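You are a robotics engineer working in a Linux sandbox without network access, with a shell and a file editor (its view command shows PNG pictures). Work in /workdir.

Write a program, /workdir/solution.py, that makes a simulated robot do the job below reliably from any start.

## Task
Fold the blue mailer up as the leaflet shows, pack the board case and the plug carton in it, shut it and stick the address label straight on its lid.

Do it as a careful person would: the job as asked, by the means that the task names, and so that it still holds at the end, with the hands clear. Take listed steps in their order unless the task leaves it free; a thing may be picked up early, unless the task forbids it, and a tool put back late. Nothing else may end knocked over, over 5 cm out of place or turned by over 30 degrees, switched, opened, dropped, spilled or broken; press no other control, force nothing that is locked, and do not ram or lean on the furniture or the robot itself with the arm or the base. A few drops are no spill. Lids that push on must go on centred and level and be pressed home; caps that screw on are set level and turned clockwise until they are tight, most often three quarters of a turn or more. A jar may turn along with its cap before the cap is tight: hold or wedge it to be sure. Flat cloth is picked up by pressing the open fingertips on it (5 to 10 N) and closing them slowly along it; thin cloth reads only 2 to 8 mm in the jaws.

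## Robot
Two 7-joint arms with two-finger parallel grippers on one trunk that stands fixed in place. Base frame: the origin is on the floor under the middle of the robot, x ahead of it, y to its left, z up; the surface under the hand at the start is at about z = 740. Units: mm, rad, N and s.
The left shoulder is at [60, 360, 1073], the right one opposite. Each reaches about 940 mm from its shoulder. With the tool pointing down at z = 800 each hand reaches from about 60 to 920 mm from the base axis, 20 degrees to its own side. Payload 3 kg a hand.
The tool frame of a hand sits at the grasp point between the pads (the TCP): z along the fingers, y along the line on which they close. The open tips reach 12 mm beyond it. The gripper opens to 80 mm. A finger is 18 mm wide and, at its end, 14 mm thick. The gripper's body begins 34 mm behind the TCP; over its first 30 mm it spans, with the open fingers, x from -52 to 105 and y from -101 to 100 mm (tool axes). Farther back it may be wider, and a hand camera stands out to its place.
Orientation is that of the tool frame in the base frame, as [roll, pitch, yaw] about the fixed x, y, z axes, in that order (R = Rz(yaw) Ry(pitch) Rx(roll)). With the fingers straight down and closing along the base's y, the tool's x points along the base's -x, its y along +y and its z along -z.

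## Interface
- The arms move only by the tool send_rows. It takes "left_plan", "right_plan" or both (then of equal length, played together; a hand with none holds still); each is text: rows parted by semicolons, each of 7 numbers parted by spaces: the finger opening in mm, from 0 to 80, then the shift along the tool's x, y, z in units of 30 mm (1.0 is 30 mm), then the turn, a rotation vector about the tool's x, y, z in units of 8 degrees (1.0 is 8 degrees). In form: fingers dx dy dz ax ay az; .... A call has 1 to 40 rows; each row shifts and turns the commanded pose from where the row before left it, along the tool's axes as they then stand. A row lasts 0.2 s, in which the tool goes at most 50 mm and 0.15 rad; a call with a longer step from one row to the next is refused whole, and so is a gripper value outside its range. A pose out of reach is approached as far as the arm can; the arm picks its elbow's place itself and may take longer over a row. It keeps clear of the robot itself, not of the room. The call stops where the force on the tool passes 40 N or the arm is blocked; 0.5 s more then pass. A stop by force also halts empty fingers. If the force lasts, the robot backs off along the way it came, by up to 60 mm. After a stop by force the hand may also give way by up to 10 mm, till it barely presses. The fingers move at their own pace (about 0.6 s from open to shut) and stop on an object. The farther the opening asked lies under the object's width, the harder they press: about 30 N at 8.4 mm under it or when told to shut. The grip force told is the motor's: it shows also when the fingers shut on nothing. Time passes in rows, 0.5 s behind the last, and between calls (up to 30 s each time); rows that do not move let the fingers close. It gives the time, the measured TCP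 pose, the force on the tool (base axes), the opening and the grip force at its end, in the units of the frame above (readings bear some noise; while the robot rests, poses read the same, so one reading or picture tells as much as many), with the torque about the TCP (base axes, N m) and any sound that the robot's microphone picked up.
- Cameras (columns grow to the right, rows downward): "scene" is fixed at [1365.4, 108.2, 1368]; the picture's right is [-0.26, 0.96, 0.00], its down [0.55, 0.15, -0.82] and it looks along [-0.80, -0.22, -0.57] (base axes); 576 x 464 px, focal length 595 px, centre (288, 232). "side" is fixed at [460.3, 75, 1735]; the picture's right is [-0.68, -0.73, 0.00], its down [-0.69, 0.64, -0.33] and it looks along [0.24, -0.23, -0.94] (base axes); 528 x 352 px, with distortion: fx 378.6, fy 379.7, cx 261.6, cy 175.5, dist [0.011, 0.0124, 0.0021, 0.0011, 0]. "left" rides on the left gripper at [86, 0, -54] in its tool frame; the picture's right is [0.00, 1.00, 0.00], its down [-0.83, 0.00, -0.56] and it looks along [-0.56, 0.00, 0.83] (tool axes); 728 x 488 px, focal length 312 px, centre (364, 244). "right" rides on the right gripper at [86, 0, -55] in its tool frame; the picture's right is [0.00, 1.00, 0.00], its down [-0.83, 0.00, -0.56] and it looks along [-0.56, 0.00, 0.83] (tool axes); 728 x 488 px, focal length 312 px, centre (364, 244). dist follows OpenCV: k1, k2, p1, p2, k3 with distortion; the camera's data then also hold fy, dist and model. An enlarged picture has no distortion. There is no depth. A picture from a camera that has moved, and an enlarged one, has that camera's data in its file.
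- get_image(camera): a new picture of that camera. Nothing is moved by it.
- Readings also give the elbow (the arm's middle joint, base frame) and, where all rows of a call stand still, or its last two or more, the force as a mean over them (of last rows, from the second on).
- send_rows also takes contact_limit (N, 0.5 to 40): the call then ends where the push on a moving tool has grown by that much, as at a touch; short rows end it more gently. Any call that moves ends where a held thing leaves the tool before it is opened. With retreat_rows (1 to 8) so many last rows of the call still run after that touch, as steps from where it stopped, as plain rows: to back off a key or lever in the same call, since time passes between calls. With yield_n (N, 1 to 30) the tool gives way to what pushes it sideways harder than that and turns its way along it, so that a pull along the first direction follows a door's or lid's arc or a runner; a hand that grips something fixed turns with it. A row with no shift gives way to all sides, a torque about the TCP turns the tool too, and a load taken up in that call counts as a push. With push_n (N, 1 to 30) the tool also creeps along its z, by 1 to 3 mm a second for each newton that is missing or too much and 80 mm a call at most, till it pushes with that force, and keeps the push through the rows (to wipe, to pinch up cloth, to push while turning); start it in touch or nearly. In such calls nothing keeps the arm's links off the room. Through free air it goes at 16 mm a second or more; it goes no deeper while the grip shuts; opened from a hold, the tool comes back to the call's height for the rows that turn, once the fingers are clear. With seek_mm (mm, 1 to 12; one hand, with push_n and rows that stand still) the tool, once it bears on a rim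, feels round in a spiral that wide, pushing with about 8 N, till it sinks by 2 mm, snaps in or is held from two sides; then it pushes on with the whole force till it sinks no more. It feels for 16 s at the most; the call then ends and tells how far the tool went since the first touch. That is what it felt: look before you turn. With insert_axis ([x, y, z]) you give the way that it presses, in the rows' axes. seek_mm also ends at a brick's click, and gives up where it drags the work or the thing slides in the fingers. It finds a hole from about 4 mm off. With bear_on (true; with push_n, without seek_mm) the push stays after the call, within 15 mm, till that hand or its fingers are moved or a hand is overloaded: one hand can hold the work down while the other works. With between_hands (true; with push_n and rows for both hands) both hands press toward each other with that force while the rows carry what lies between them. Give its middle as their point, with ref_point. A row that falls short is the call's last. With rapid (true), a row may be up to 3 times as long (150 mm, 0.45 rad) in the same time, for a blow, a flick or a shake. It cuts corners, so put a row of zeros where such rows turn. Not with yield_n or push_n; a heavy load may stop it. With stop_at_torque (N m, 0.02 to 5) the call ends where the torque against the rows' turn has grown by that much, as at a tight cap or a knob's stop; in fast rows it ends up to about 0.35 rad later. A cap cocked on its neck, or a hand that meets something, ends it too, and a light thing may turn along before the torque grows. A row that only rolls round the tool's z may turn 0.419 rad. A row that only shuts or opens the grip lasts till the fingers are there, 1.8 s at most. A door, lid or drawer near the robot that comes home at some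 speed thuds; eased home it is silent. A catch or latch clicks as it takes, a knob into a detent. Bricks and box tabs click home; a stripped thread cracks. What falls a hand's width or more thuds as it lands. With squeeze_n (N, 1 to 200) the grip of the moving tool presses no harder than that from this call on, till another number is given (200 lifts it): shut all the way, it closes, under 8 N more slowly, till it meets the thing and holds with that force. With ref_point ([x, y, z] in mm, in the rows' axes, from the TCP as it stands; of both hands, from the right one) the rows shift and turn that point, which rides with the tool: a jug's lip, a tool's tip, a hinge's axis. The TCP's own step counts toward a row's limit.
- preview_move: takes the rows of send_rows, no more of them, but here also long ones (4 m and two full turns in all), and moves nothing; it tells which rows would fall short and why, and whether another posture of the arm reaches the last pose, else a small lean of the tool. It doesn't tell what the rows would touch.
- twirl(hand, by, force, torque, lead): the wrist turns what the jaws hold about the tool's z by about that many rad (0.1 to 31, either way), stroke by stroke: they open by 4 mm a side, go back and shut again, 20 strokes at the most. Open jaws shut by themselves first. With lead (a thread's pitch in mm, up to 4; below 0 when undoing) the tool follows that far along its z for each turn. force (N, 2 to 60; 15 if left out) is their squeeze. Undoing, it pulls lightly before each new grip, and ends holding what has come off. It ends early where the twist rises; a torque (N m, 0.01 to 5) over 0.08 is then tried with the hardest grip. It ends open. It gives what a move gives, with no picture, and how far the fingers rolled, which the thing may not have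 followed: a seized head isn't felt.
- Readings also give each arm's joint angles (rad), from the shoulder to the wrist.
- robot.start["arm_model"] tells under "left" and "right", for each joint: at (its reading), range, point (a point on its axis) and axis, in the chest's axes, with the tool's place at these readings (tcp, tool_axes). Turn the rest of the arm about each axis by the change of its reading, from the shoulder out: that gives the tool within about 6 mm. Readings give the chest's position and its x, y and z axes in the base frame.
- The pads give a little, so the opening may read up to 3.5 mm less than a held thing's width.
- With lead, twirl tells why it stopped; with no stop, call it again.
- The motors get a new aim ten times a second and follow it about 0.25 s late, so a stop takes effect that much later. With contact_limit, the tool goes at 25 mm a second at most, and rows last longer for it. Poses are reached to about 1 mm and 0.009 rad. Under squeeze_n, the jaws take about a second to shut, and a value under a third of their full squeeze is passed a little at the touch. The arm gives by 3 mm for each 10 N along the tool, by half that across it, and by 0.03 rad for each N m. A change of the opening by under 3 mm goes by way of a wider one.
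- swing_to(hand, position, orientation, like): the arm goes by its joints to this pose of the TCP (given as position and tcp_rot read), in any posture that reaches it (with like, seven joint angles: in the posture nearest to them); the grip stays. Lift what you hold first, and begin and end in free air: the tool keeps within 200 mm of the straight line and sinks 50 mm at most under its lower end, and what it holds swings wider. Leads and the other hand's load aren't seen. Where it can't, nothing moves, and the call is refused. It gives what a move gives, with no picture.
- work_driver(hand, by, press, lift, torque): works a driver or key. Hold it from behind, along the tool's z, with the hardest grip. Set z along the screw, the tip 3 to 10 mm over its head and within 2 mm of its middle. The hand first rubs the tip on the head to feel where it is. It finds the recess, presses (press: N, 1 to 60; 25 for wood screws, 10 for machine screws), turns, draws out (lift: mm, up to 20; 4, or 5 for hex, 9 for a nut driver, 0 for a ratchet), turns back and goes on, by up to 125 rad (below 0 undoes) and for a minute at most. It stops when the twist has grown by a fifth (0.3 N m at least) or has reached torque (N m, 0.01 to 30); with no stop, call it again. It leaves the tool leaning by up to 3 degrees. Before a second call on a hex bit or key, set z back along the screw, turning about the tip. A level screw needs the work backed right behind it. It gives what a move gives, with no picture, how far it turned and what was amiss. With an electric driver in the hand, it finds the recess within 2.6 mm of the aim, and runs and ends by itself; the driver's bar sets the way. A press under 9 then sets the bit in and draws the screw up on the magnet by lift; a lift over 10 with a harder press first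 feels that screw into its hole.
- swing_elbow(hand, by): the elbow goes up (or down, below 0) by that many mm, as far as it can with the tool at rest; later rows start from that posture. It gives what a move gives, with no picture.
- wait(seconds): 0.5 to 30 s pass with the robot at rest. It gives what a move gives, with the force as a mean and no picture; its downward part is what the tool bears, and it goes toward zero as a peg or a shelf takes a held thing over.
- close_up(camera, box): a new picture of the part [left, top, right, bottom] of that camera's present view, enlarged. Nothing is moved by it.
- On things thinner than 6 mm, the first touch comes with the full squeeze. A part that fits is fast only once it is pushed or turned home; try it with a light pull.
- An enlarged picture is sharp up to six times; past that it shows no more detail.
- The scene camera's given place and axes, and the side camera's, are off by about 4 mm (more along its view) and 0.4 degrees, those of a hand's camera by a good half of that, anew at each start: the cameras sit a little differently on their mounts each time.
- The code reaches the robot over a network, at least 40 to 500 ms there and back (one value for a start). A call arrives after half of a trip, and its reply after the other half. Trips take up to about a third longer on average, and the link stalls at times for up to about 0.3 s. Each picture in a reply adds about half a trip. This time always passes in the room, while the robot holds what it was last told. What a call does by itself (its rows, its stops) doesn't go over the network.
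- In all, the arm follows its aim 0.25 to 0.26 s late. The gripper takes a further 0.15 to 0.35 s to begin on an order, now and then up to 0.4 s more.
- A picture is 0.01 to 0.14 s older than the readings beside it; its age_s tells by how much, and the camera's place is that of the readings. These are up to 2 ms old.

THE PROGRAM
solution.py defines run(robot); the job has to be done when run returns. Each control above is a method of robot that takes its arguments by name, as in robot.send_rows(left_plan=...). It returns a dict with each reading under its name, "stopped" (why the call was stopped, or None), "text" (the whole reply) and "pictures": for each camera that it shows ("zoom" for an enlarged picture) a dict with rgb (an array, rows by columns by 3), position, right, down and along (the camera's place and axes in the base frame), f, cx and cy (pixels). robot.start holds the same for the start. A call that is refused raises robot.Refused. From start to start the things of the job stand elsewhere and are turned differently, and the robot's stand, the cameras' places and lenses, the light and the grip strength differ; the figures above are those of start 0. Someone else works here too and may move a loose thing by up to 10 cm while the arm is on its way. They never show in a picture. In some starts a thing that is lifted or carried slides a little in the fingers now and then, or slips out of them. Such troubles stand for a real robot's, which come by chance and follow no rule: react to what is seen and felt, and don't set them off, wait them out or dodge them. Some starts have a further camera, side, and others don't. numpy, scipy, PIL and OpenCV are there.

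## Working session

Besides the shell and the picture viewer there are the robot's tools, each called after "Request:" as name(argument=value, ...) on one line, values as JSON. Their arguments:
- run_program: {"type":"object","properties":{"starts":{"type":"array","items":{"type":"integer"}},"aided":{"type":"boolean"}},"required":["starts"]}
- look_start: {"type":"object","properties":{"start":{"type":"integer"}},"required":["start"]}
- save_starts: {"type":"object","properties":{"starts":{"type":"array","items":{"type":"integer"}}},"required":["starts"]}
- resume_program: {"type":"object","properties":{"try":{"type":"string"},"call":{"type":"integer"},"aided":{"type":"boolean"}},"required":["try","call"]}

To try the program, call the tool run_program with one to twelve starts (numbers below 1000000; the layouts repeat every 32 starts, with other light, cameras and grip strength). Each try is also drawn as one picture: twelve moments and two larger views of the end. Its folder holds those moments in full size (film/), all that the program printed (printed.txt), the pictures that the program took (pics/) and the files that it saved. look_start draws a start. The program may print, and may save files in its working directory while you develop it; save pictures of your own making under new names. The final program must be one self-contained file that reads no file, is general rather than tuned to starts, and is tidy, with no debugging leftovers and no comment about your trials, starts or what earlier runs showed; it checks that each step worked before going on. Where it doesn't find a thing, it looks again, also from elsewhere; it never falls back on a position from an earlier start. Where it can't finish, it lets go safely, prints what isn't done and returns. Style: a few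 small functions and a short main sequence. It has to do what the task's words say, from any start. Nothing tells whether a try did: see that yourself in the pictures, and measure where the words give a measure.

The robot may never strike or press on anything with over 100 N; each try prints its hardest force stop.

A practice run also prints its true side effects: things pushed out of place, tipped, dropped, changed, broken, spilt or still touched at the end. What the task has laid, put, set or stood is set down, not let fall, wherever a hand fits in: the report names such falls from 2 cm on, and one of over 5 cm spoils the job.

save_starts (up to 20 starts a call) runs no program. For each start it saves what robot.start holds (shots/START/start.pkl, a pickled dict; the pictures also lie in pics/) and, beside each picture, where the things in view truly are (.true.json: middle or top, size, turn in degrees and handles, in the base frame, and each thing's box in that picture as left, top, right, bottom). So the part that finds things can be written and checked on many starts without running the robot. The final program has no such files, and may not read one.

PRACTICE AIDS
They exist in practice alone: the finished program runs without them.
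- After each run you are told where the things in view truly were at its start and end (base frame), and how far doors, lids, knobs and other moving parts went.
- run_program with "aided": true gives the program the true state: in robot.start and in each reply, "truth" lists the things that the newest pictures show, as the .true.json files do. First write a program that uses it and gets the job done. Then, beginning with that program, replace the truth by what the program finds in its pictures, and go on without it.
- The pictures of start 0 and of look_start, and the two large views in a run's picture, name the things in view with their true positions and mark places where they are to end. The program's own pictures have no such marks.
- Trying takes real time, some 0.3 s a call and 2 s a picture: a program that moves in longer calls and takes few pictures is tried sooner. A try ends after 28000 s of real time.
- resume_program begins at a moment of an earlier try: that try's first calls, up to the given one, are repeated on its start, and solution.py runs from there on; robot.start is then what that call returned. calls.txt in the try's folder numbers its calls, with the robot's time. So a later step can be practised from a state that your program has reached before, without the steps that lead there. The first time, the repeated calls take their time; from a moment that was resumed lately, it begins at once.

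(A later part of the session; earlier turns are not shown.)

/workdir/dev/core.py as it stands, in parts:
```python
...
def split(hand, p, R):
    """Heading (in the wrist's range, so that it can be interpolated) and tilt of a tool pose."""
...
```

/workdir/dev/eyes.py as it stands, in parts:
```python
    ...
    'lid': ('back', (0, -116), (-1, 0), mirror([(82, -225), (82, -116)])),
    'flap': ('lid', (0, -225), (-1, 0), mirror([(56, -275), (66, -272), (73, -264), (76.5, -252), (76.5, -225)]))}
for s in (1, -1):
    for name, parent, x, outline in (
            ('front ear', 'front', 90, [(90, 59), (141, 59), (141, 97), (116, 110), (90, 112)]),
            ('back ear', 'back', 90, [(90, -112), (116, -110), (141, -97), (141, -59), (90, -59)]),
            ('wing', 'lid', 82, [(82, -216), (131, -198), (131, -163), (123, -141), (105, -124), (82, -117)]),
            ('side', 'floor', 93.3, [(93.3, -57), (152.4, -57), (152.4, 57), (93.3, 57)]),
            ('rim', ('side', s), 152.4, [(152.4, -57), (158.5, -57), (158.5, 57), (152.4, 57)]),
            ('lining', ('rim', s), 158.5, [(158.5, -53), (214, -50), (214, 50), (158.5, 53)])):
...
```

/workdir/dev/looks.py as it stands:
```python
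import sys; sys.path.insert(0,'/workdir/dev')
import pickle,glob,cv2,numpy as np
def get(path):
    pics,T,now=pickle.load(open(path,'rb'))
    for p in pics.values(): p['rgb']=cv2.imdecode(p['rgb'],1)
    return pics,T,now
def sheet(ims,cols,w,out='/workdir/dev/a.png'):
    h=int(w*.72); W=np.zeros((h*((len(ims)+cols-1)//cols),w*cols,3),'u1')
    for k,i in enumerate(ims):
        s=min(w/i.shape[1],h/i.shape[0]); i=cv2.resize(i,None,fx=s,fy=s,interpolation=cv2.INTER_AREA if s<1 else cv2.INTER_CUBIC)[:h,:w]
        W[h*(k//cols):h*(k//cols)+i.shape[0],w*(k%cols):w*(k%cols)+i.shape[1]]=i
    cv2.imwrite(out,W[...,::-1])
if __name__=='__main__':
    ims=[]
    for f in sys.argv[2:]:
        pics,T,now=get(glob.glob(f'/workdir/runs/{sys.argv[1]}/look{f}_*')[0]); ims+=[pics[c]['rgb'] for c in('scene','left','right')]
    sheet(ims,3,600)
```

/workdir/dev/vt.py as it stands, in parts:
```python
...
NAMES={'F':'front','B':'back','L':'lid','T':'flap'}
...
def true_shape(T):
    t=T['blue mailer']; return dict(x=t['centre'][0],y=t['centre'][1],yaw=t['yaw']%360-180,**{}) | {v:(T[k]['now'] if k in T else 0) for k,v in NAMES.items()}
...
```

```bash
cd /workdir && cat dev/dbg.py dev/ecommon.py dev/e6.py dev/e7.py; cat lg; ls dev; ls runs | tail -20
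```

```text
# ---------------------------------------------------------------- development only
import sys, time, pickle, json
np.set_printoptions(precision=1,suppress=True,linewidth=200)
LOG=open('log.txt','w')
def log(*a): print(*a,file=LOG,flush=True)
SHORT={'front wall':'F','back wall':'B','lid':'L','tuck flap':'T','left lid wing':'wl','right lid wing':'wr','left back ear':'ebl','right back ear':'ebr','left front ear':'efl','right front ear':'efr','left outer wall':'Ol','right outer wall':'Or','left wall top':'Tl','right wall top':'Tr','left inner wall':'Il','right inner wall':'Ir'}
TRUE={}; QLOG=[]; MAXCALLS=[900]
RANGE=np.array([[-2.86,2.86],[-1.73,1.73],[-2.86,2.86],[0.105,3.04],[-2.86,2.86],[-0.576,3.124],[-3.648,2.077]])
class Spy:
    def __init__(s,robot):
        s.robot=robot; s.start=robot.start; s.Refused=robot.Refused; s.n=0; s.arms=None; s.last={}; s.eat(robot.start)
    def eat(s,r):
        for t in r.get('truth') or []: TRUE[SHORT.get(t['name'].replace('blue mailer ',''),t['name'])]=t
    def truth(s,full=False):
        o=[]
        for n,t in sorted(TRUE.items()):
            if n in SHORT.values():
                v=f"{t['now']:.0f}".replace('-0','0')
                if (full and v!='0') or abs(float(v)-float(s.last.get(n,0)))>1: o.append(f'{n}={v}'); s.last[n]=v
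            elif n in('blue mailer','board case','plug carton','address label'):
                v=f"{[int(x) for x in t['centre']]}/{(t['yaw']+360)%360-180:.0f}/{t['tilt']}".replace(' ','')
                if v!=s.last.get(n): o.append(n.split()[1][0].upper()+v); s.last[n]=v
        return ' '.join(o)
    def __getattr__(s,name):
        def call(**k):
            f=sys._getframe(1); tags=[]
            while f and f.f_code.co_name!='run' and len(tags)<9:
                if f.f_code.co_name not in('move','play','go','<lambda>','<listcomp>','<dictcomp>'): tags.append(f.f_code.co_name)
                f=f.f_back
            assert s.n<MAXCALLS[0],'too many calls'
            r=getattr(s.robot,name)(**k); s.n+=1; s.eat(r); a=s.arms
            t=f"#{s.n} {'<'.join(tags[:2])} "
            if name=='send_rows' and a:
                a.now=r; t+=f"t{r['time']:.0f} "
                for h in HANDS:
                    if h+'_plan' in k: t+=f"{h[0].upper()}{a.tip(h)} g{a.width(h):.0f} f{a.force(h)} "
                    elif np.linalg.norm(a.force(h))>2.5: t+=f"f{h[0]}{np.round(a.force(h)).astype(int)} "
                for h in HANDS:
                    q=np.array(r[h+'_joint angles']); m=np.minimum(q-RANGE[:,0],RANGE[:,1]-q)
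                    if h+'_plan' in k and (m.min()<.25 or abs(q[2])>.6 or q[1]<.1 or QLOG): t+=f"q{np.round(q,1)} "
                extra=[l for l in r['text'].split('\n') if not l.startswith(('time','left_','right_','chest','left joints','right joints')) and l!=r['stopped']]
                t=' '.join(t.split()).replace('[ ','[')+' '+s.truth()+' '+(r['stopped'] or '')+' '+' | '.join(extra)[:200]
            elif name=='swing_elbow': h=k['hand']; t+=f"elbow {h} t{r['time']:.0f} {np.round(a.now[h+'_joint angles'],1)} -> {np.round(r[h+'_joint angles'],1)} {r['stopped'] or ''}"
            else: t+=name+' '+str(k.get('camera',''))+' '+s.truth()
            log(t); return r
        return call
def begin(robot):
    spy=Spy(robot); a=Arms(spy); spy.arms=a
    if 'blue mailer' not in TRUE: spy.get_image(camera='scene')
    if 'blue mailer' in TRUE: a.frame=true_frame()
    return a
def true_frame():
    t=TRUE['blue mailer']; return Frame((*t['centre'][:2],740),(t['yaw']+360)%360-180)
def ang(k): return TRUE[k]['now']
def snap(a,cam='scene',size=200,at=(0,0,40)):
    """enlarged picture around a point of the box frame"""
    if cam in HANDS: return a.robot.get_image(camera=cam)
    c=CAMS.get(cam) or a.robot.get_image(camera=cam)['pictures'][cam]; CAMS[cam]=c
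    d=a.frame.out(at)-c['position']; z=d@c['along']; u=c['cx']+c['f']*(d@c['right'])/z; v=c['cy']+c['f']*(d@c['down'])/z; w=size*c['f']/z
    H,W=c['rgb'].shape[:2]
    return a.robot.close_up(camera=cam,box=[int(max(0,u-w)),int(max(0,v-.8*w)),int(min(W,u+w)),int(min(H,v+.8*w))])
CAMS={}
def sync(a):
    a.robot.get_image(camera='side'); a.robot.get_image(camera='scene'); a.frame=true_frame().mirrored(a.frame.side); log(a.robot.truth(True))

def peek(a,hand,p,size=25):
    """zoom of a hand camera on a box-frame point"""
    c=a.robot.get_image(camera=hand)['pictures'][hand]
    d=a.frame.out(p)-c['position']; z=d@c['along']; u=c['cx']+c['f']*(d@c['right'])/z; v=c['cy']+c['f']*(d@c['down'])/z; w=size*c['f']/z
    return a.robot.close_up(camera=hand,box=[int(max(0,u-w)),int(max(0,v-.67*w)),int(min(728,u+w)),int(min(488,v+.67*w))])
FLOOR=Frame((0,0,740),0)
NLOOK=[0]
def look(a,tag,cams=('scene','side','left','right')):
    pics={}
    for c in cams:
        try: pics[c]=a.robot.get_image(camera=c)['pictures'][c]
        except a.robot.Refused: pass
    NLOOK[0]+=1
    for p in pics.values(): p['rgb']=cv2.imencode('.jpg',p['rgb'],[1,97,cv2.IMWRITE_JPEG_SAMPLING_FACTOR,cv2.IMWRITE_JPEG_SAMPLING_FACTOR_444])[1]
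    pickle.dump((pics,dict(TRUE),{k:v for k,v in a.now.items() if k.startswith(HANDS)}),open(f'look{NLOOK[0]:02d}_{tag}.pkl','wb'))
    log('LOOK',tag,a.robot.truth(True))
def see_box(a,tag):
    look(a,tag); f=true_frame(); a.frame=Frame(f.o,a.frame.yaw+(f.yaw-a.frame.yaw+180)%360-180,a.frame.side)
def thing(n):
    t=TRUE[n]; return Frame((*t['centre'][:2],740),t['yaw']%360-180)
def at(T,x,y,yaw): return Frame(T.out((x,y,0)),T.yaw+yaw)
import cv2
def need(ok,what):
    if not ok: raise Trouble(what)
FLOOR=Frame((0,0,740),0)
NLOOK=[0]
def look(a,tag,cams=('scene','side','left','right')):
    pics={}
    for c in cams:
        try: pics[c]=a.robot.get_image(camera=c)['pictures'][c]
        except a.robot.Refused: pass
    NLOOK[0]+=1
    for p in pics.values(): p['rgb']=cv2.imencode('.jpg',p['rgb'],[1,97,cv2.IMWRITE_JPEG_SAMPLING_FACTOR,cv2.IMWRITE_JPEG_SAMPLING_FACTOR_444])[1]
    pickle.dump((pics,dict(TRUE),{k:v for k,v in a.now.items() if k.startswith(HANDS)}),open(f'look{NLOOK[0]:02d}_{tag}.pkl','wb'))
    log('LOOK',tag,a.robot.truth(True))
def see_box(a,tag):
    look(a,tag); f=true_frame(); a.frame=Frame(f.o,a.frame.yaw+(f.yaw-a.frame.yaw+180)%360-180,a.frame.side)
def thing(n):
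    t=TRUE[n]; return Frame((*t['centre'][:2],740),t['yaw']%360-180)
def at(T,x,y,yaw): return Frame(T.out((x,y,0)),T.yaw+yaw)
import cv2
def need(ok,what):
    if not ok: raise Trouble(what)
def job(a):
    look(a,'start')
    a.move({'left':[((0,60,200),tool(180,20))],'right':[((0,-200,200),tool(180,20))]}); a.move({h:STILL for h in HANDS}); see_box(a,'cal1')
    a.move({'left':[((60,40,170),tool(100,20))],'right':[((40,-190,170),tool(270,20))]}); a.move({h:STILL for h in HANDS}); see_box(a,'cal2')
    L=thing('address label'); lf=TRUE.get('leaflet',dict(centre=(645,-433,0),yaw=180)); F=Frame((*lf['centre'][:2],740),lf['yaw']%360-180)
    T=Frame(F.out((F.into(L.o)[0],553,0)),F.yaw); log('table',T.o,T.yaw)
    crease_back(a,'right','left'); raise_front(a,'right','left'); see_box(a,'F'); need(ang('F')>75,'F')
    raise_back(a,'left','right'); see_box(a,'B'); need(ang('B')>70,'B')
    pinch_front(a,'left',-68,18,34); need(1.5<a.width('left')<6,'pinch')
    slide(a,'left',at(T,155,-115,a.frame.yaw-T.yaw-25),at(T,160,-115,-90),at(T,235,-112,-90))
    let_go(a,'left')
    for side,holder,worker,x,lean,z in((1,'left','right',-60,28,35),(-1,'right','left',-52,34,40)):
        a.frame=a.frame.mirrored(side); see_box(a,'H')
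        pinch_front(a,holder,x,lean,z); need(1.5<a.width(holder)<6,'pinch'); a.bear(holder,8*UP); see_box(a,'held')
        fold_ears(a,worker); see_box(a,'ears')
        raise_side(a,holder,worker); straddle(a,worker); lock_side(a,worker)
        a.go(worker,((170,50,150),tool(60,20))); let_go(a,holder); a.go(holder,((-170,70,150),tool(150,20)))
        see_box(a,'locked'); n='l' if side>0 else 'r'; need(ang('I'+n)>80 and ang('T'+n)>80 and ang('O'+n)>85,'lock')
    a.frame=a.frame.mirrored(1)
    a.go('left',((-260,0,200),tool(180)))
    park=60+420-T.o[0]
    turn_round(a,'right',at(T,200,-115,-270),at(T,park,-115,-270))
    a.go('right',((60,30,115),tool(90,5)),((-255,10,115),),((-255,-170,115),))
    a.go('left',((255,-100,130),tool(90)))
    see_box(a,'tray'); tray=a.frame
    for n,x,w in(('board case',-29,54),('plug carton',37,40)):
        it=thing(n); hand='left' if radius('left',it.o)+20<radius('right',it.o) else 'right'
        a.go(hand,((OUTWARD[hand]*255,-170,115),))
        a.frame=FLOOR
        if radius(hand,it.o)>775:
            draw_nearer(a,hand,it.o,T.out((300,-70 if hand=='left' else -330,0))); look(a,'dragged'); it=thing(n)
        back=np.degrees(np.arctan2(*(SHOULDER[hand]-it.o)[1::-1])); hd=back+(it.yaw-back+90)%180-90
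        a.go(hand,(FLOOR.into(it.o)+vec(7*cos(hd),7*sin(hd),105),tool(hd,4),80),*STILL); look(a,'above'); it=thing(n); hd=hd+(it.yaw-hd+90)%180-90
        take(a,hand,FLOOR.into(it.o),hd); look(a,'taken',(hand,)); need(abs(a.width(hand)-w)<4,'take')
        a.frame=tray; put_in(a,hand,x,w); see_box(a,'packed'); tray=a.frame
    for side,holder,worker in((1,'right','left'),(-1,'left','right')):
        a.frame=a.frame.mirrored(side)
        a.go(holder,((-200,50,135),tool(180,10)),((-40,70,135),)); see_box(a,'wing')
        pinch_front(a,holder,-25,10,38); need(1.5<a.width(holder)<6,'pinch')
        if side>0: slide(a,holder,at(T,140,-115,-270))
        a.bear(holder,8*UP); see_box(a,'wingheld')
        fold_wing(a,worker); let_go(a,holder); a.go(holder,((-60,60,135),),((-215,30,150),))
    a.go('left',((-200,40,260),))
    see_box(a,'wings')
    swing_lid(a,'right','left'); tuck_flap(a,'right','left'); press_lid(a,'left'); see_box(a,'shut'); need(ang('L')>88,'lid')
    box=a.frame.mirrored(1); a.frame=L=thing('address label')
    a.go('right',((40,20,170),tool(180,30)),*STILL); look(a,'label'); a.frame=thing('address label')
    peel_label(a,'right'); look(a,'peeled')
    a.frame=box; lay_label(a,'right','left',-19); look(a,'laid'); snap(a,size=100,at=(0,0,60))
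    rub_label(a,'left',-19); see_box(a,'end'); snap(a,size=100,at=(0,0,60))
def run(robot):
    t0=time.time(); a=begin(robot)
    try: job(a); print('done',int(time.time()-t0))
    except Trouble as e: print('TROUBLE',e,int(time.time()-t0)); log('TROUBLE',e); snap(a)
FLOOR=Frame((0,0,740),0)
NLOOK=[0]
def look(a,tag,cams=('scene','side','left','right')):
    pics={}
    for c in cams:
        try: pics[c]=a.robot.get_image(camera=c)['pictures'][c]
        except a.robot.Refused: pass
    NLOOK[0]+=1
    for p in pics.values(): p['rgb']=cv2.imencode('.jpg',p['rgb'],[1,97,cv2.IMWRITE_JPEG_SAMPLING_FACTOR,cv2.IMWRITE_JPEG_SAMPLING_FACTOR_444])[1]
    pickle.dump((pics,dict(TRUE),{k:v for k,v in a.now.items() if k.startswith(HANDS)}),open(f'look{NLOOK[0]:02d}_{tag}.pkl','wb'))
    log('LOOK',tag,a.robot.truth(True))
def see_box(a,tag):
    look(a,tag); f=true_frame(); a.frame=Frame(f.o,a.frame.yaw+(f.yaw-a.frame.yaw+180)%360-180,a.frame.side)
def thing(n):
    t=TRUE[n]; return Frame((*t['centre'][:2],740),t['yaw']%360-180)
def at(T,x,y,yaw): return Frame(T.out((x,y,0)),T.yaw+yaw)
import cv2
def need(ok,what):
    if not ok: raise Trouble(what)
def job(a):
    MAXCALLS[0]=190
    see_box(a,'wings'); a.go('right',((-200,30,260),tool(120)))
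    swing_lid(a,'left','right'); crease_flap(a,'right'); look(a,'creased'); tuck_flap(a,'right'); look(a,'tucked'); press_lid(a,'left','right'); see_box(a,'shut'); need(ang('L')>88,'lid')
    box=a.frame.mirrored(1); a.frame=L=thing('address label')
    a.go('right',((40,20,170),tool(180,30)),*STILL); look(a,'label'); a.frame=thing('address label')
    peel_label(a,'right'); look(a,'peeled')
    a.frame=box; lay_label(a,'right','left',-19); look(a,'laid'); snap(a,size=100,at=(0,0,60))
    rub_label(a,'left',-19); see_box(a,'end'); snap(a,size=100,at=(0,0,60))
def run(robot):
    t0=time.time(); a=begin(robot)
    try: job(a); print('done',int(time.time()-t0))
    except Trouble as e: print('TROUBLE',e,int(time.time()-t0)); log('TROUBLE',e); snap(a)
#!/bin/bash
# lg START [pattern] [width] [RUN]
d=$(ls -d /workdir/runs/${4:-*}_start$1 | tail -1)
grep -E "${2:-.}" $d/log.txt | sed 's/the force on the tool changed by as much.*/touch/; s/stops so far.*//; s/hardest press.*//; s/<job//' | cut -c1-${3:-200}
a.png
b.png
blank_raw.png
c.png
c1.py
c2.py
c3.py
c4.py
c5.py
c6.py
c7.py
c8.py
clear.py
core.py
dbg.py
e1.py
e2.py
e3.py
e4.py
e5.py
e6.py
e7.py
ecommon.py
emu.py
eyes.py
ik.py
job.py
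job_v1.py
lay.py
lib0.py
looks.py
model.py
mont.py
scenes0.png
scenes1.png
summ.py
v.py
vt.py
042_start0
043_start0
044_start0
045_start0
046_start0
047_start0
048_start0
049_start0
050_start0
051_start0
052_start0
052_start12
052_start2
052_start7
053_start2
054_start0
055_start0
056_start0
057_start0
058_start0
```

```bash
cd /workdir; cat dev/emu.py; cat dev/c6.py; cat dev/lay.py
```

```text
"""Kinematic stand-in for the robot: follows rows exactly, notes reach, joint margins and clearances."""
import sys,collections; sys.path.insert(0,'/workdir/dev')
from clear import *
RANGE=np.array([[-2.86,2.86],[-1.73,1.73],[-2.86,2.86],[0.105,3.04],[-2.86,2.86],[-0.576,3.124],[-3.648,2.077]])
CH=vec(0,0,1073.2)
def rod(v): return cv2.Rodrigues(v)[0]
def rv(R): return Rotation.from_matrix(R).as_rotvec()
class Arm:
    def __init__(s,m,q):
        s.ax,s.pt,s.at,s.tcp,s.Rt=np.array(m['axis'],float),np.array(m['point'],float),np.array(m['at'],float),vec(*m['tcp']),np.array(m['tool_axes'],float).T
        s.ax/=np.linalg.norm(s.ax,axis=1,keepdims=True); s.Rt=Rotation.from_matrix(s.Rt).as_matrix()
        s.q=np.array(q,float); s.fk(); s.cp,s.cR,s.g=s.p.copy(),s.R.copy(),80.
    def fk(s):
        R=np.eye(3); t=np.zeros(3); P=[];A=[]
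        for a,p,d in zip(s.ax,s.pt,s.q-s.at):
            P.append(R@p+t+CH); A.append(R@a); Q=rod(a*d); t=t+R@(p-Q@p); R=R@Q
        s.P,s.A,s.R,s.p=np.array(P),np.array(A),R@s.Rt,R@s.tcp+t+CH
    def aside(s):
        c=np.cross(s.P[4]-s.P[0],UP); return (s.P[3]-s.P[0])@c/np.linalg.norm(c)
    def err(s):
        E=s.cR@s.R.T; return np.r_[(s.cp-s.p)/300,cv2.Rodrigues(E)[0].ravel()]
    def jac(s): return np.vstack([np.cross(s.A,s.p-s.P).T/300,s.A.T])
    def solve(s,n=12):
        for _ in range(n):
            e=s.err()
            if np.linalg.norm(e)<1e-3: break
            J=s.jac(); dq=J.T@np.linalg.solve(J@J.T+4e-4*np.eye(6),e)
            hit=(s.q+dq<RANGE[:,0])|(s.q+dq>RANGE[:,1])
            if hit.any(): J=J*~hit; dq=J.T@np.linalg.solve(J@J.T+4e-4*np.eye(6),e)
            s.q=np.clip(s.q+dq/max(1,abs(dq).max()/.3),*RANGE.T); s.fk()
        return np.linalg.norm(s.err())*300
    def swing(s):
        for _ in range(60):
            n=np.linalg.svd(s.jac())[2][-1]; dz=sum(n[i]*np.cross(s.A[i],s.P[3]-s.P[i])[2] for i in range(3))
            if abs(dz)<25: break
            q=s.q.copy(); z=s.P[3,2]; s.q=s.q+.05*n*np.sign(dz); s.fk(); s.solve()
            if s.margin().min()<.05 or s.P[3,2]<z: s.q=q; s.fk(); break
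    def margin(s): return np.minimum(s.q-RANGE[:,0],RANGE[:,1]-s.q)
    def caps(s):
        z=s.R[:,2]; tip=s.p+TIP*z; c=tip-222*z; W,E,a=s.P[4],s.P[3],s.A[5]*-np.sign(s.pt[0,1]); f=(E-W)/np.linalg.norm(E-W); x,y=s.R[:,0],s.R[:,1]
        f5=s.A[4]*np.sign(s.A[4]@f)
        return [('wrist',W-5*a,W+80*a,54),('l6',c+20*z,c-40*z,48),('fore',W+90*a,W+70*a+180*f5,38),('fore2',W+200*f5,E,58),('elbow',E-60*s.A[3],E+60*s.A[3],60),('l7',c+60*z,c+35*z,44),
                ('palm',tip-66*z-82*y,tip-66*z+82*y,20),('palm',tip-92*z-82*y,tip-92*z+82*y,20),('cam',tip-76*z-36*x,tip-76*z+90*x,18),
                ('fing',tip-9*z+(7+s.g/2)*y,tip-46*z+(10+s.g/2)*y,9),('fing',tip-9*z-(7+s.g/2)*y,tip-46*z-(10+s.g/2)*y,9)]
    def balls(s):
        C=s.caps(); k=np.linspace(0,1,7)[:,None]
        return [c[0] for c in C for _ in k],np.vstack([a+k*(b-a) for _,a,b,_ in C]),np.repeat([c[3] for c in C],7)
def between(A,B):
    n,P,r=A; m,Q,t=B; D=np.linalg.norm(P[:,None]-Q,axis=2)-r[:,None]-t; i,j=np.unravel_index(D.argmin(),D.shape); return D[i,j],n[i],m[j]
def boxd(P,c,size,yaw):
    q=np.abs((P-c)@rot('z',yaw))-np.array(size)/2
class Emu:
    class Refused(Exception): pass
    def __init__(s,n):
        d,s.T=load(n); s.arm={h:Arm(d['arm_model'][h],d[h+'_joint angles']) for h in HANDS}; s.t=0; s.calls=0
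        s.notes=collections.defaultdict(dict); s.start={**d,**s.reply()}; s.card=None; s.times=collections.Counter()
        lab=s.T['address label']
        s.T.setdefault('label feeder',dict(centre=vec(*lab['centre'][:2],777)+rot('z',lab['yaw'])@vec(0,41,0),size=[120,118,75],yaw=lab['yaw']))
    def reply(s):
        r=dict(time=s.t,stopped=None,text='',heard=None)
        for h,a in s.arm.items():
            r.update({h+'_position':a.p,h+'_tcp_rot':Rotation.from_matrix(a.R).as_euler('xyz'),h+'_wrist_force':np.zeros(3),h+'_grip_width':a.g,h+'_elbow':a.P[3],h+'_joint angles':a.q.copy()})
        return r
    def where(s):
        f=sys._getframe(2); tags=[]
        while f and f.f_code.co_name!='run':
            if f.f_code.co_name not in('move','play','go','<lambda>','<listcomp>','<dictcomp>','send_rows','bear','press','raise_elbow','check','wait','<module>'): tags.append(f.f_code.co_name)
            f=f.f_back
        return '<'.join(tags[:2])
    def note(s,w,key,v,info=''):
        if v<s.notes[w].get(key,(1e9,))[0]: s.notes[w][key]=(v,info)
    def check(s,w,moving):
        B={h:a.balls() for h,a in s.arm.items()}; d,i,j=between(B['left'],B['right']); s.note(w,'arms',d,f'{i}/{j}#{s.calls}')
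        for h in moving:
            n,P,r=B[h]; a=s.arm[h]; m=a.margin(); s.note(w,'joint',m.min()*100,f'{h[0]}q{m.argmin()+1}#{s.calls}')
            def put(key,D): s.note(w,key,(D-r).min(),f'{h[0]}.{n[(D-r).argmin()]}#{s.calls}')
            for k in('label feeder','address label','board case','plug carton'):
                if t:=s.T.get(k): put(k.split()[1],boxd(P,vec(*t['centre']),t['size'],t['yaw']))
            put('table',P[:,2]-740+np.array([x=='fing' for x in n])*99)
            if L:=s.T.get('leaflet'):
                q=(P-vec(*L['centre'][:2],740))@rot('z',L['yaw']+180); wd,ht=L['size'][1:]; ln=np.hypot(wd,ht); u=q-vec(0,wd/2,0)
                along,off=u@vec(0,-wd,ht)/ln,u@vec(0,ht,wd)/ln
                put('leaflet',np.sqrt(np.maximum(abs(q[:,0])-210,0)**2+np.maximum(along-ln,0)**2+np.maximum(off,0)**2))
            if s.card is not None and (C:=s.card()) is not None:
                D=np.linalg.norm(P[:,None]-C,axis=2).min(1); put('card',D+np.array([x in('fing','palm','cam') for x in n])*999); put('cardh',D+np.array([x not in('palm','cam') for x in n])*999)
    def send_rows(s,**k):
        plans={h:np.array([[float(x) for x in r.split()] for r in k[h+'_plan'].split(';')]) for h in HANDS if h+'_plan' in k}; w=s.where(); s.calls+=1
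        n=len(next(iter(plans.values())))
        for i in range(n):
            moving=[]
            for h,rows in plans.items():
                a,r=s.arm[h],rows[i]; a.g=r[0]
                assert np.linalg.norm(r[1:4])*30<=50.01 and np.linalg.norm(r[4:])*8<=8.6,(w,r)
                if abs(r[1:]).max()>1e-4:
                    a.cp=a.cp+a.cR@r[1:4]*30; a.cR=a.cR@rod(np.radians(r[4:]*8)); q=a.q.copy(); s.note(w,'reach',-a.solve(),f'{h[0]}#{s.calls}'); moving.append(h)
                    s.note(w,'jump',-abs(a.q-q).max()*100,f'{h[0]}q{abs(a.q-q).argmax()+1}#{s.calls}')
            if moving: s.check(w,moving)
        s.t+=.2*n+.85; s.times[w.split('<')[0]]+=.2*n+.85; return s.reply()
    def wait(s,seconds): s.t+=seconds; s.times['wait']+=seconds; return s.reply()
    def swing_elbow(s,hand,by):
        s.arm[hand].swing(); s.calls+=1; s.t+=1.5; s.times['elbow']+=1.5; s.check(s.where(),[hand]); return s.reply()

LIMIT=dict(arms=40,joint=12,reach=-2,jump=-45,feeder=12,label=10,case=8,carton=8,leaflet=12,table=5,card=15,cardh=6)
def report(e,all=False,skip=()):
    out=[]
    for w,n in e.notes.items():
        bad=[f'{k}={v:.0f}({i})' for k,(v,i) in n.items() if (v<LIMIT[k] or (all and k in('arms','joint'))) and (w.split('<')[0],k) not in skip]
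        if bad: out.append(w+': '+' '.join(bad))
    return out
def load_code(*files):
    G={}
    for f in files: exec(compile(open(f'/workdir/dev/{f}.py').read(),f,'exec'),G)
    G['Arms'].bear=lambda *a,**k:True; G['nudge']=lambda *a,**k:True
    return G
from emu import *
G=load_code('core','job'); globals().update({k:v for k,v in G.items() if k[0]!='_'})
F=Frame((558,10,740),90,-1)
def put(e,h,F,p,R,g): A=Arms(e); A.frame=F; A.go(h,(p,R,g))
for name,sd,l,r in(('055#7',-1,((-1,-46.6,202),tool(90),0),((98,-1,61),tool(0,36),50)),('056#46',-1,((-9,85,113),tool(90,8),0),((-1,-59,59),tool(-90,26),50)),('057',1,((95,0,61),tool(0,30),70),((-21,-24,197),tool(90,0,-10),0)),
                ('056#7ok',-1,((-18,0,190),tool(90,0,-25),0),((98,-1,61),tool(0,36),50)),('056#27ok',-1,((-20,85,150),tool(90,14),0),((-1,-59,59),tool(-90,26),50))):
    e=Emu(0); put(e,'left',F.mirrored(sd),*l); put(e,'right',F.mirrored(sd),*r); print(name,between(e.arm['left'].balls(),e.arm['right'].balls()))
def run(side,holder,worker):
    e=Emu(0); a=Arms(e); a.frame=F.mirrored(side); a.move({holder:[((215,30,150),tool(0,20))],worker:[((-200,30,260),tool(120))]}); e.notes.clear()
    swing_lid(a,holder,worker); crease_flap(a,worker); tuck_flap(a,worker); press_lid(a,holder,worker)
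    if side>0:
        box=a.frame; t=e.T['address label']; a.frame=Frame((*t['centre'][:2],740),t['yaw']+180); peel_label(a,'right'); a.frame=box; lay_label(a,'right','left',-19); rub_label(a,'left',-19)
    print(*report(e,True),sep='\n'); print(e.times)
run(1,'left','right'); run(-1,'right','left')
import pickle, json, glob, numpy as np, cv2
def load(s):
    T={}
    for f in glob.glob(f'/workdir/shots/{s}/pics/*.true.json'):
        for t in json.load(open(f))['things']: T[t['name']]=t
    return pickle.load(open(f'/workdir/shots/{s}/start.pkl','rb')),T
def proj(c,P):
    d=P-c['position']; z=d@c['along']; x=d@c['right']/z; y=d@c['down']/z
    if 'dist' in c:
        k1,k2,p1,p2,k3=c['dist']; r=x*x+y*y; k=1+k1*r+k2*r*r+k3*r**3
        x,y=x*k+2*p1*x*y+p2*(r+2*x*x),y*k+p1*(r+2*y*y)+2*p2*x*y
    return np.stack([np.where(z>1,c['cx']+c['f']*x,-1e4),c['cy']+c.get('fy',c['f'])*y],-1)
if __name__=='__main__':
  tiles=[]
  for s in range(32):
    d,T=load(s); m=T['blue mailer']; a=np.radians(m['yaw']+180)
    ex=np.array([np.cos(a),np.sin(a),0]);ey=np.array([-np.sin(a),np.cos(a),0]);o=np.array(m['centre'])
    f=lambda n:np.round([(np.array(T[n]['centre'])-o)@e for e in(ex,ey)]).astype(int).tolist() if n in T else None
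    gap=None
    if 'leaflet' in T:
        L=T['leaflet'];b=np.radians(L['yaw']+180);n=np.array([-np.sin(b),np.cos(b),0])
        gap=int((o-275*ey-np.array(L['centre']))@n-96)
    print(s,'gap',gap,'lab',f('address label'),'B',f('board case'),'P',f('plug carton'),end=' | ' if s%2==0 else '\n')
    X,Y=np.meshgrid(np.arange(100,1050,3.),np.arange(750,-560,-3.))
    u=proj(d['pictures']['side'],np.stack([X,Y,740+0*X],-1)).astype('f4')
    im=cv2.remap(d['pictures']['side']['rgb'][...,::-1].copy(),u[...,0],u[...,1],cv2.INTER_LINEAR)
    cv2.putText(im,str(s),(5,20),0,.7,(0,0,255),2)
    if s in(0,1,4,7,9,12,14,18,27,30): tiles.append(im)
  cv2.imwrite('/workdir/dev/a.png',np.vstack([np.hstack(tiles[:5]),np.hstack(tiles[5:])]))
```

View /workdir/start0/pics/000_scene.png

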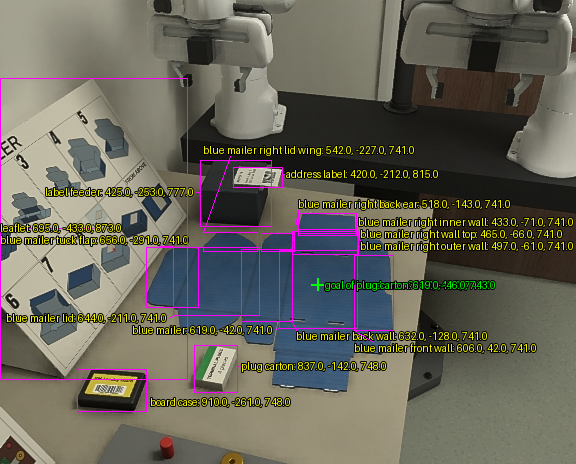

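```bash
cd /workdir && python3 - <<'E'
import re
s=open('dev/eyes.py').read()
s=s.replace("[(82, -216), (131, -198), (131, -163), (123, -141), (105, -124), (82, -117)]","[(82, -216), (131, -198), (131, -163), (119.5, -143.5), (103.5, -126), (88, -117.5), (82, -117)]")
s=s.replace("[(152.4, -57), (158.5, -57), (158.5, 57), (152.4, 57)]","[(152.4, -53.4), (158.5, -53.4), (158.5, 53.4), (152.4, 53.4)]")
s=s.replace("[(56, -275), (66, -272), (73, -264), (76.5, -252), (76.5, -225)]","[(56, -275), (66.4, -272.6), (73.6, -264.3), (76.5, -252), (76.5, -225)]")
s=s.replace("(141, 97), (116, 110)","(141, 97.4), (116, 110.4)").replace("(116, -110), (141, -97)","(116, -110.4), (141, -97.4)")
open('dev/eyes.py','w').write(s)
E
ls runs/052_start0/*.pkl runs/052_start12/*.pkl runs/058_start0/*.pkl | xargs -n1 basename | tr '\n' ' '; cd dev; python3 - <<'E'
from vt import *
for f in sorted(glob.glob('/workdir/runs/052_start0/look*.pkl')):
    p,T,now=get(f); s=true_shape(T); print(f.split('/')[-1], list(p), {k:round(v) for k,v in {**{n:T[n]['now'] for n in NAMES if n in T}}.items() if abs(v)>1})
print(T['blue mailer'], T['F'])
E
```

```text
look01_start.pkl look02_cal1.pkl look03_cal2.pkl look04_F.pkl look05_B.pkl look06_H.pkl look07_held.pkl look08_ears.pkl look09_locked.pkl look10_H.pkl look11_held.pkl look12_ears.pkl look13_locked.pkl look14_tray.pkl look15_dragged.pkl look16_above.pkl look17_taken.pkl look18_packed.pkl look19_dragged.pkl look20_above.pkl look21_taken.pkl look22_packed.pkl look23_wing.pkl look24_wingheld.pkl look25_wing.pkl look26_wingheld.pkl look27_wings.pkl look28_shut.pkl look01_start.pkl look02_cal1.pkl look03_cal2.pkl look04_F.pkl look05_B.pkl look06_H.pkl look07_held.pkl look08_ears.pkl look09_locked.pkl look01_wings.pkl look02_creased.pkl look03_tucked.pkl look04_shut.pkl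 look05_label.pkl look06_peeled.pkl look07_laid.pkl look08_end.pkl look01_start.pkl ['scene', 'side', 'left', 'right'] {}
look02_cal1.pkl ['scene', 'side', 'left', 'right'] {}
look03_cal2.pkl ['scene', 'side', 'left', 'right'] {}
look04_F.pkl ['scene', 'side', 'left', 'right'] {'F': 86, 'B': 31, 'efl': -9, 'efr': -9}
look05_B.pkl ['scene', 'side', 'left', 'right'] {'F': 69, 'B': 97, 'efl': -9, 'ebl': -70, 'efr': -9, 'ebr': -38}
look06_H.pkl ['scene', 'side', 'left', 'right'] {'F': 86, 'B': 94, 'L': 1, 'T': 1, 'efl': -9, 'ebl': -70, 'efr': -9, 'ebr': -38}
look07_held.pkl ['scene', 'side', 'left', 'right'] {'F': 90, 'B': 92, 'T': 1, 'efl': -9, 'ebl': -70, 'efr': -9, 'ebr': -38}
look08_ears.pkl ['scene', 'side', 'left', 'right'] {'F': 90, 'B': 84, 'T': 1, 'efl': 92, 'ebl': 87, 'efr': -9, 'ebr': -38, 'wr': -2}
look09_locked.pkl ['scene', 'side', 'left', 'right'] {'F': 90, 'B': 86, 'T': 1, 'efl': 90, 'ebl': 90, 'Ol': 90, 'Tl': 89, 'Il': 90, 'efr': -9, 'ebr': -38, 'wr': -1}
look10_H.pkl ['scene', 'side', 'left', 'right'] {'F': 90, 'B': 86, 'T': 1, 'efl': 90, 'ebl': 90, 'Ol': 90, 'Tl': 89, 'Il': 90, 'efr': -9, 'ebr': -38, 'wr': -1}
look11_held.pkl ['scene', 'side', 'left', 'right'] {'F': 91, 'B': 86, 'T': 1, 'efl': 90, 'ebl': 90, 'Ol': 90, 'Tl': 89, 'Il': 90, 'efr': -9, 'ebr': -38, 'wr': -1}
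look12_ears.pkl ['scene', 'side', 'left', 'right'] {'F': 90, 'B': 91, 'T': 1, 'efl': 90, 'ebl': 90, 'Ol': 90, 'Tl': 89, 'Il': 90, 'efr': 90, 'ebr': 89, 'wr': -1}
look13_locked.pkl ['scene', 'side', 'left', 'right'] {'F': 90, 'B': 91, 'efl': 90, 'ebl': 90, 'Ol': 90, 'Tl': 89, 'Il': 90, 'efr': 90, 'ebr': 90, 'wr': -1, 'Or': 90, 'Tr': 91, 'Ir': 89}
look14_tray.pkl ['scene', 'side', 'left', 'right'] {'F': 90, 'B': 91, 'efl': 90, 'ebl': 90, 'Ol': 90, 'Tl': 89, 'Il': 90, 'efr': 90, 'ebr': 90, 'wr': -1, 'Or': 90, 'Tr': 91, 'Ir': 89}
look15_dragged.pkl ['scene', 'side', 'left', 'right'] {'F': 90, 'B': 91, 'efl': 90, 'ebl': 90, 'Ol': 90, 'Tl': 89, 'Il': 90, 'efr': 90, 'ebr': 90, 'wr': -1, 'Or': 90, 'Tr': 91, 'Ir': 89}
look16_above.pkl ['scene', 'side', 'left', 'right'] {'F': 90, 'B': 91, 'efl': 90, 'ebl': 90, 'Ol': 90, 'Tl': 89, 'Il': 90, 'efr': 90, 'ebr': 90, 'wr': -1, 'Or': 90, 'Tr': 91, 'Ir': 89}
look17_taken.pkl ['right'] {'F': 90, 'B': 91, 'efl': 90, 'ebl': 90, 'Ol': 90, 'Tl': 89, 'Il': 90, 'efr': 90, 'ebr': 90, 'wr': -1, 'Or': 90, 'Tr': 91, 'Ir': 89}
look18_packed.pkl ['scene', 'side', 'left', 'right'] {'F': 90, 'B': 91, 'efl': 90, 'ebl': 90, 'Ol': 90, 'Tl': 89, 'Il': 90, 'efr': 90, 'ebr': 90, 'wr': -1, 'Or': 90, 'Tr': 90, 'Ir': 89}
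look19_dragged.pkl ['scene', 'side', 'left', 'right'] {'F': 90, 'B': 91, 'efl': 90, 'ebl': 90, 'Ol': 90, 'Tl': 89, 'Il': 90, 'efr': 90, 'ebr': 90, 'wr': -1, 'Or': 90, 'Tr': 90, 'Ir': 89}
look20_above.pkl ['scene', 'side', 'left', 'right'] {'F': 90, 'B': 91, 'efl': 90, 'ebl': 90, 'Ol': 90, 'Tl': 89, 'Il': 90, 'efr': 90, 'ebr': 90, 'wr': -1, 'Or': 90, 'Tr': 90, 'Ir': 89}
look21_taken.pkl ['right'] {'F': 90, 'B': 91, 'efl': 90, 'ebl': 90, 'Ol': 90, 'Tl': 89, 'Il': 90, 'efr': 90, 'ebr': 90, 'wr': -1, 'Or': 90, 'Tr': 90, 'Ir': 89}
look22_packed.pkl ['scene', 'side', 'left', 'right'] {'F': 90, 'B': 91, 'efl': 90, 'ebl': 90, 'Ol': 90, 'Tl': 89, 'Il': 90, 'efr': 90, 'ebr': 90, 'wr': -1, 'Or': 90, 'Tr': 90, 'Ir': 89}
look23_wing.pkl ['scene', 'side', 'left', 'right'] {'F': 90, 'B': 91, 'efl': 90, 'ebl': 90, 'Ol': 90, 'Tl': 89, 'Il': 90, 'efr': 90, 'ebr': 90, 'wr': -1, 'Or': 90, 'Tr': 90, 'Ir': 89}
look24_wingheld.pkl ['scene', 'side', 'left', 'right'] {'F': 90, 'B': 91, 'efl': 90, 'ebl': 90, 'Ol': 90, 'Tl': 89, 'Il': 90, 'efr': 90, 'ebr': 90, 'wr': -1, 'Or': 90, 'Tr': 90, 'Ir': 89}
look25_wing.pkl ['scene', 'side', 'left', 'right'] {'F': 90, 'B': 91, 'efl': 90, 'ebl': 90, 'wl': 103, 'Ol': 90, 'Tl': 89, 'Il': 90, 'efr': 90, 'ebr': 90, 'wr': -1, 'Or': 90, 'Tr': 90, 'Ir': 89}
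look26_wingheld.pkl ['scene', 'side', 'left', 'right'] {'F': 90, 'B': 91, 'efl': 90, 'ebl': 90, 'wl': 95, 'Ol': 90, 'Tl': 89, 'Il': 90, 'efr': 90, 'ebr': 90, 'wr': -1, 'Or': 90, 'Tr': 90, 'Ir': 89}
look27_wings.pkl ['scene', 'side', 'left', 'right'] {'F': 90, 'B': 91, 'efl': 90, 'ebl': 90, 'wl': 95, 'Ol': 90, 'Tl': 89, 'Il': 90, 'efr': 90, 'ebr': 90, 'wr': 103, 'Or': 90, 'Tr': 90, 'Ir': 89}
look28_shut.pkl ['scene', 'side', 'left', 'right'] {'F': 91, 'B': 91, 'L': 54, 'T': 50, 'efl': 90, 'ebl': 90, 'wl': 95, 'Ol': 90, 'Tl': 89, 'Il': 90, 'efr': 90, 'ebr': 90, 'wr': 103, 'Or': 90, 'Tr': 90, 'Ir': 89}
{'name': 'blue mailer', 'centre': [590.0, 5.0, 741.0], 'size': [186.0, 113.0, 3.0], 'yaw': -92.0, 'tilt': 0, 'foot_top_z': [740.0, 743.0]} {'name': 'blue mailer front wall', 'centre': [534.0, 7.0, 771.0], 'moves': 'turns', 'axis': [0.03, 1.0, 0.0], 'pivot': [534.0, 7.0, 741.0], 'now': 91.3, 'shut_open': [90.0, 0.0]}
```

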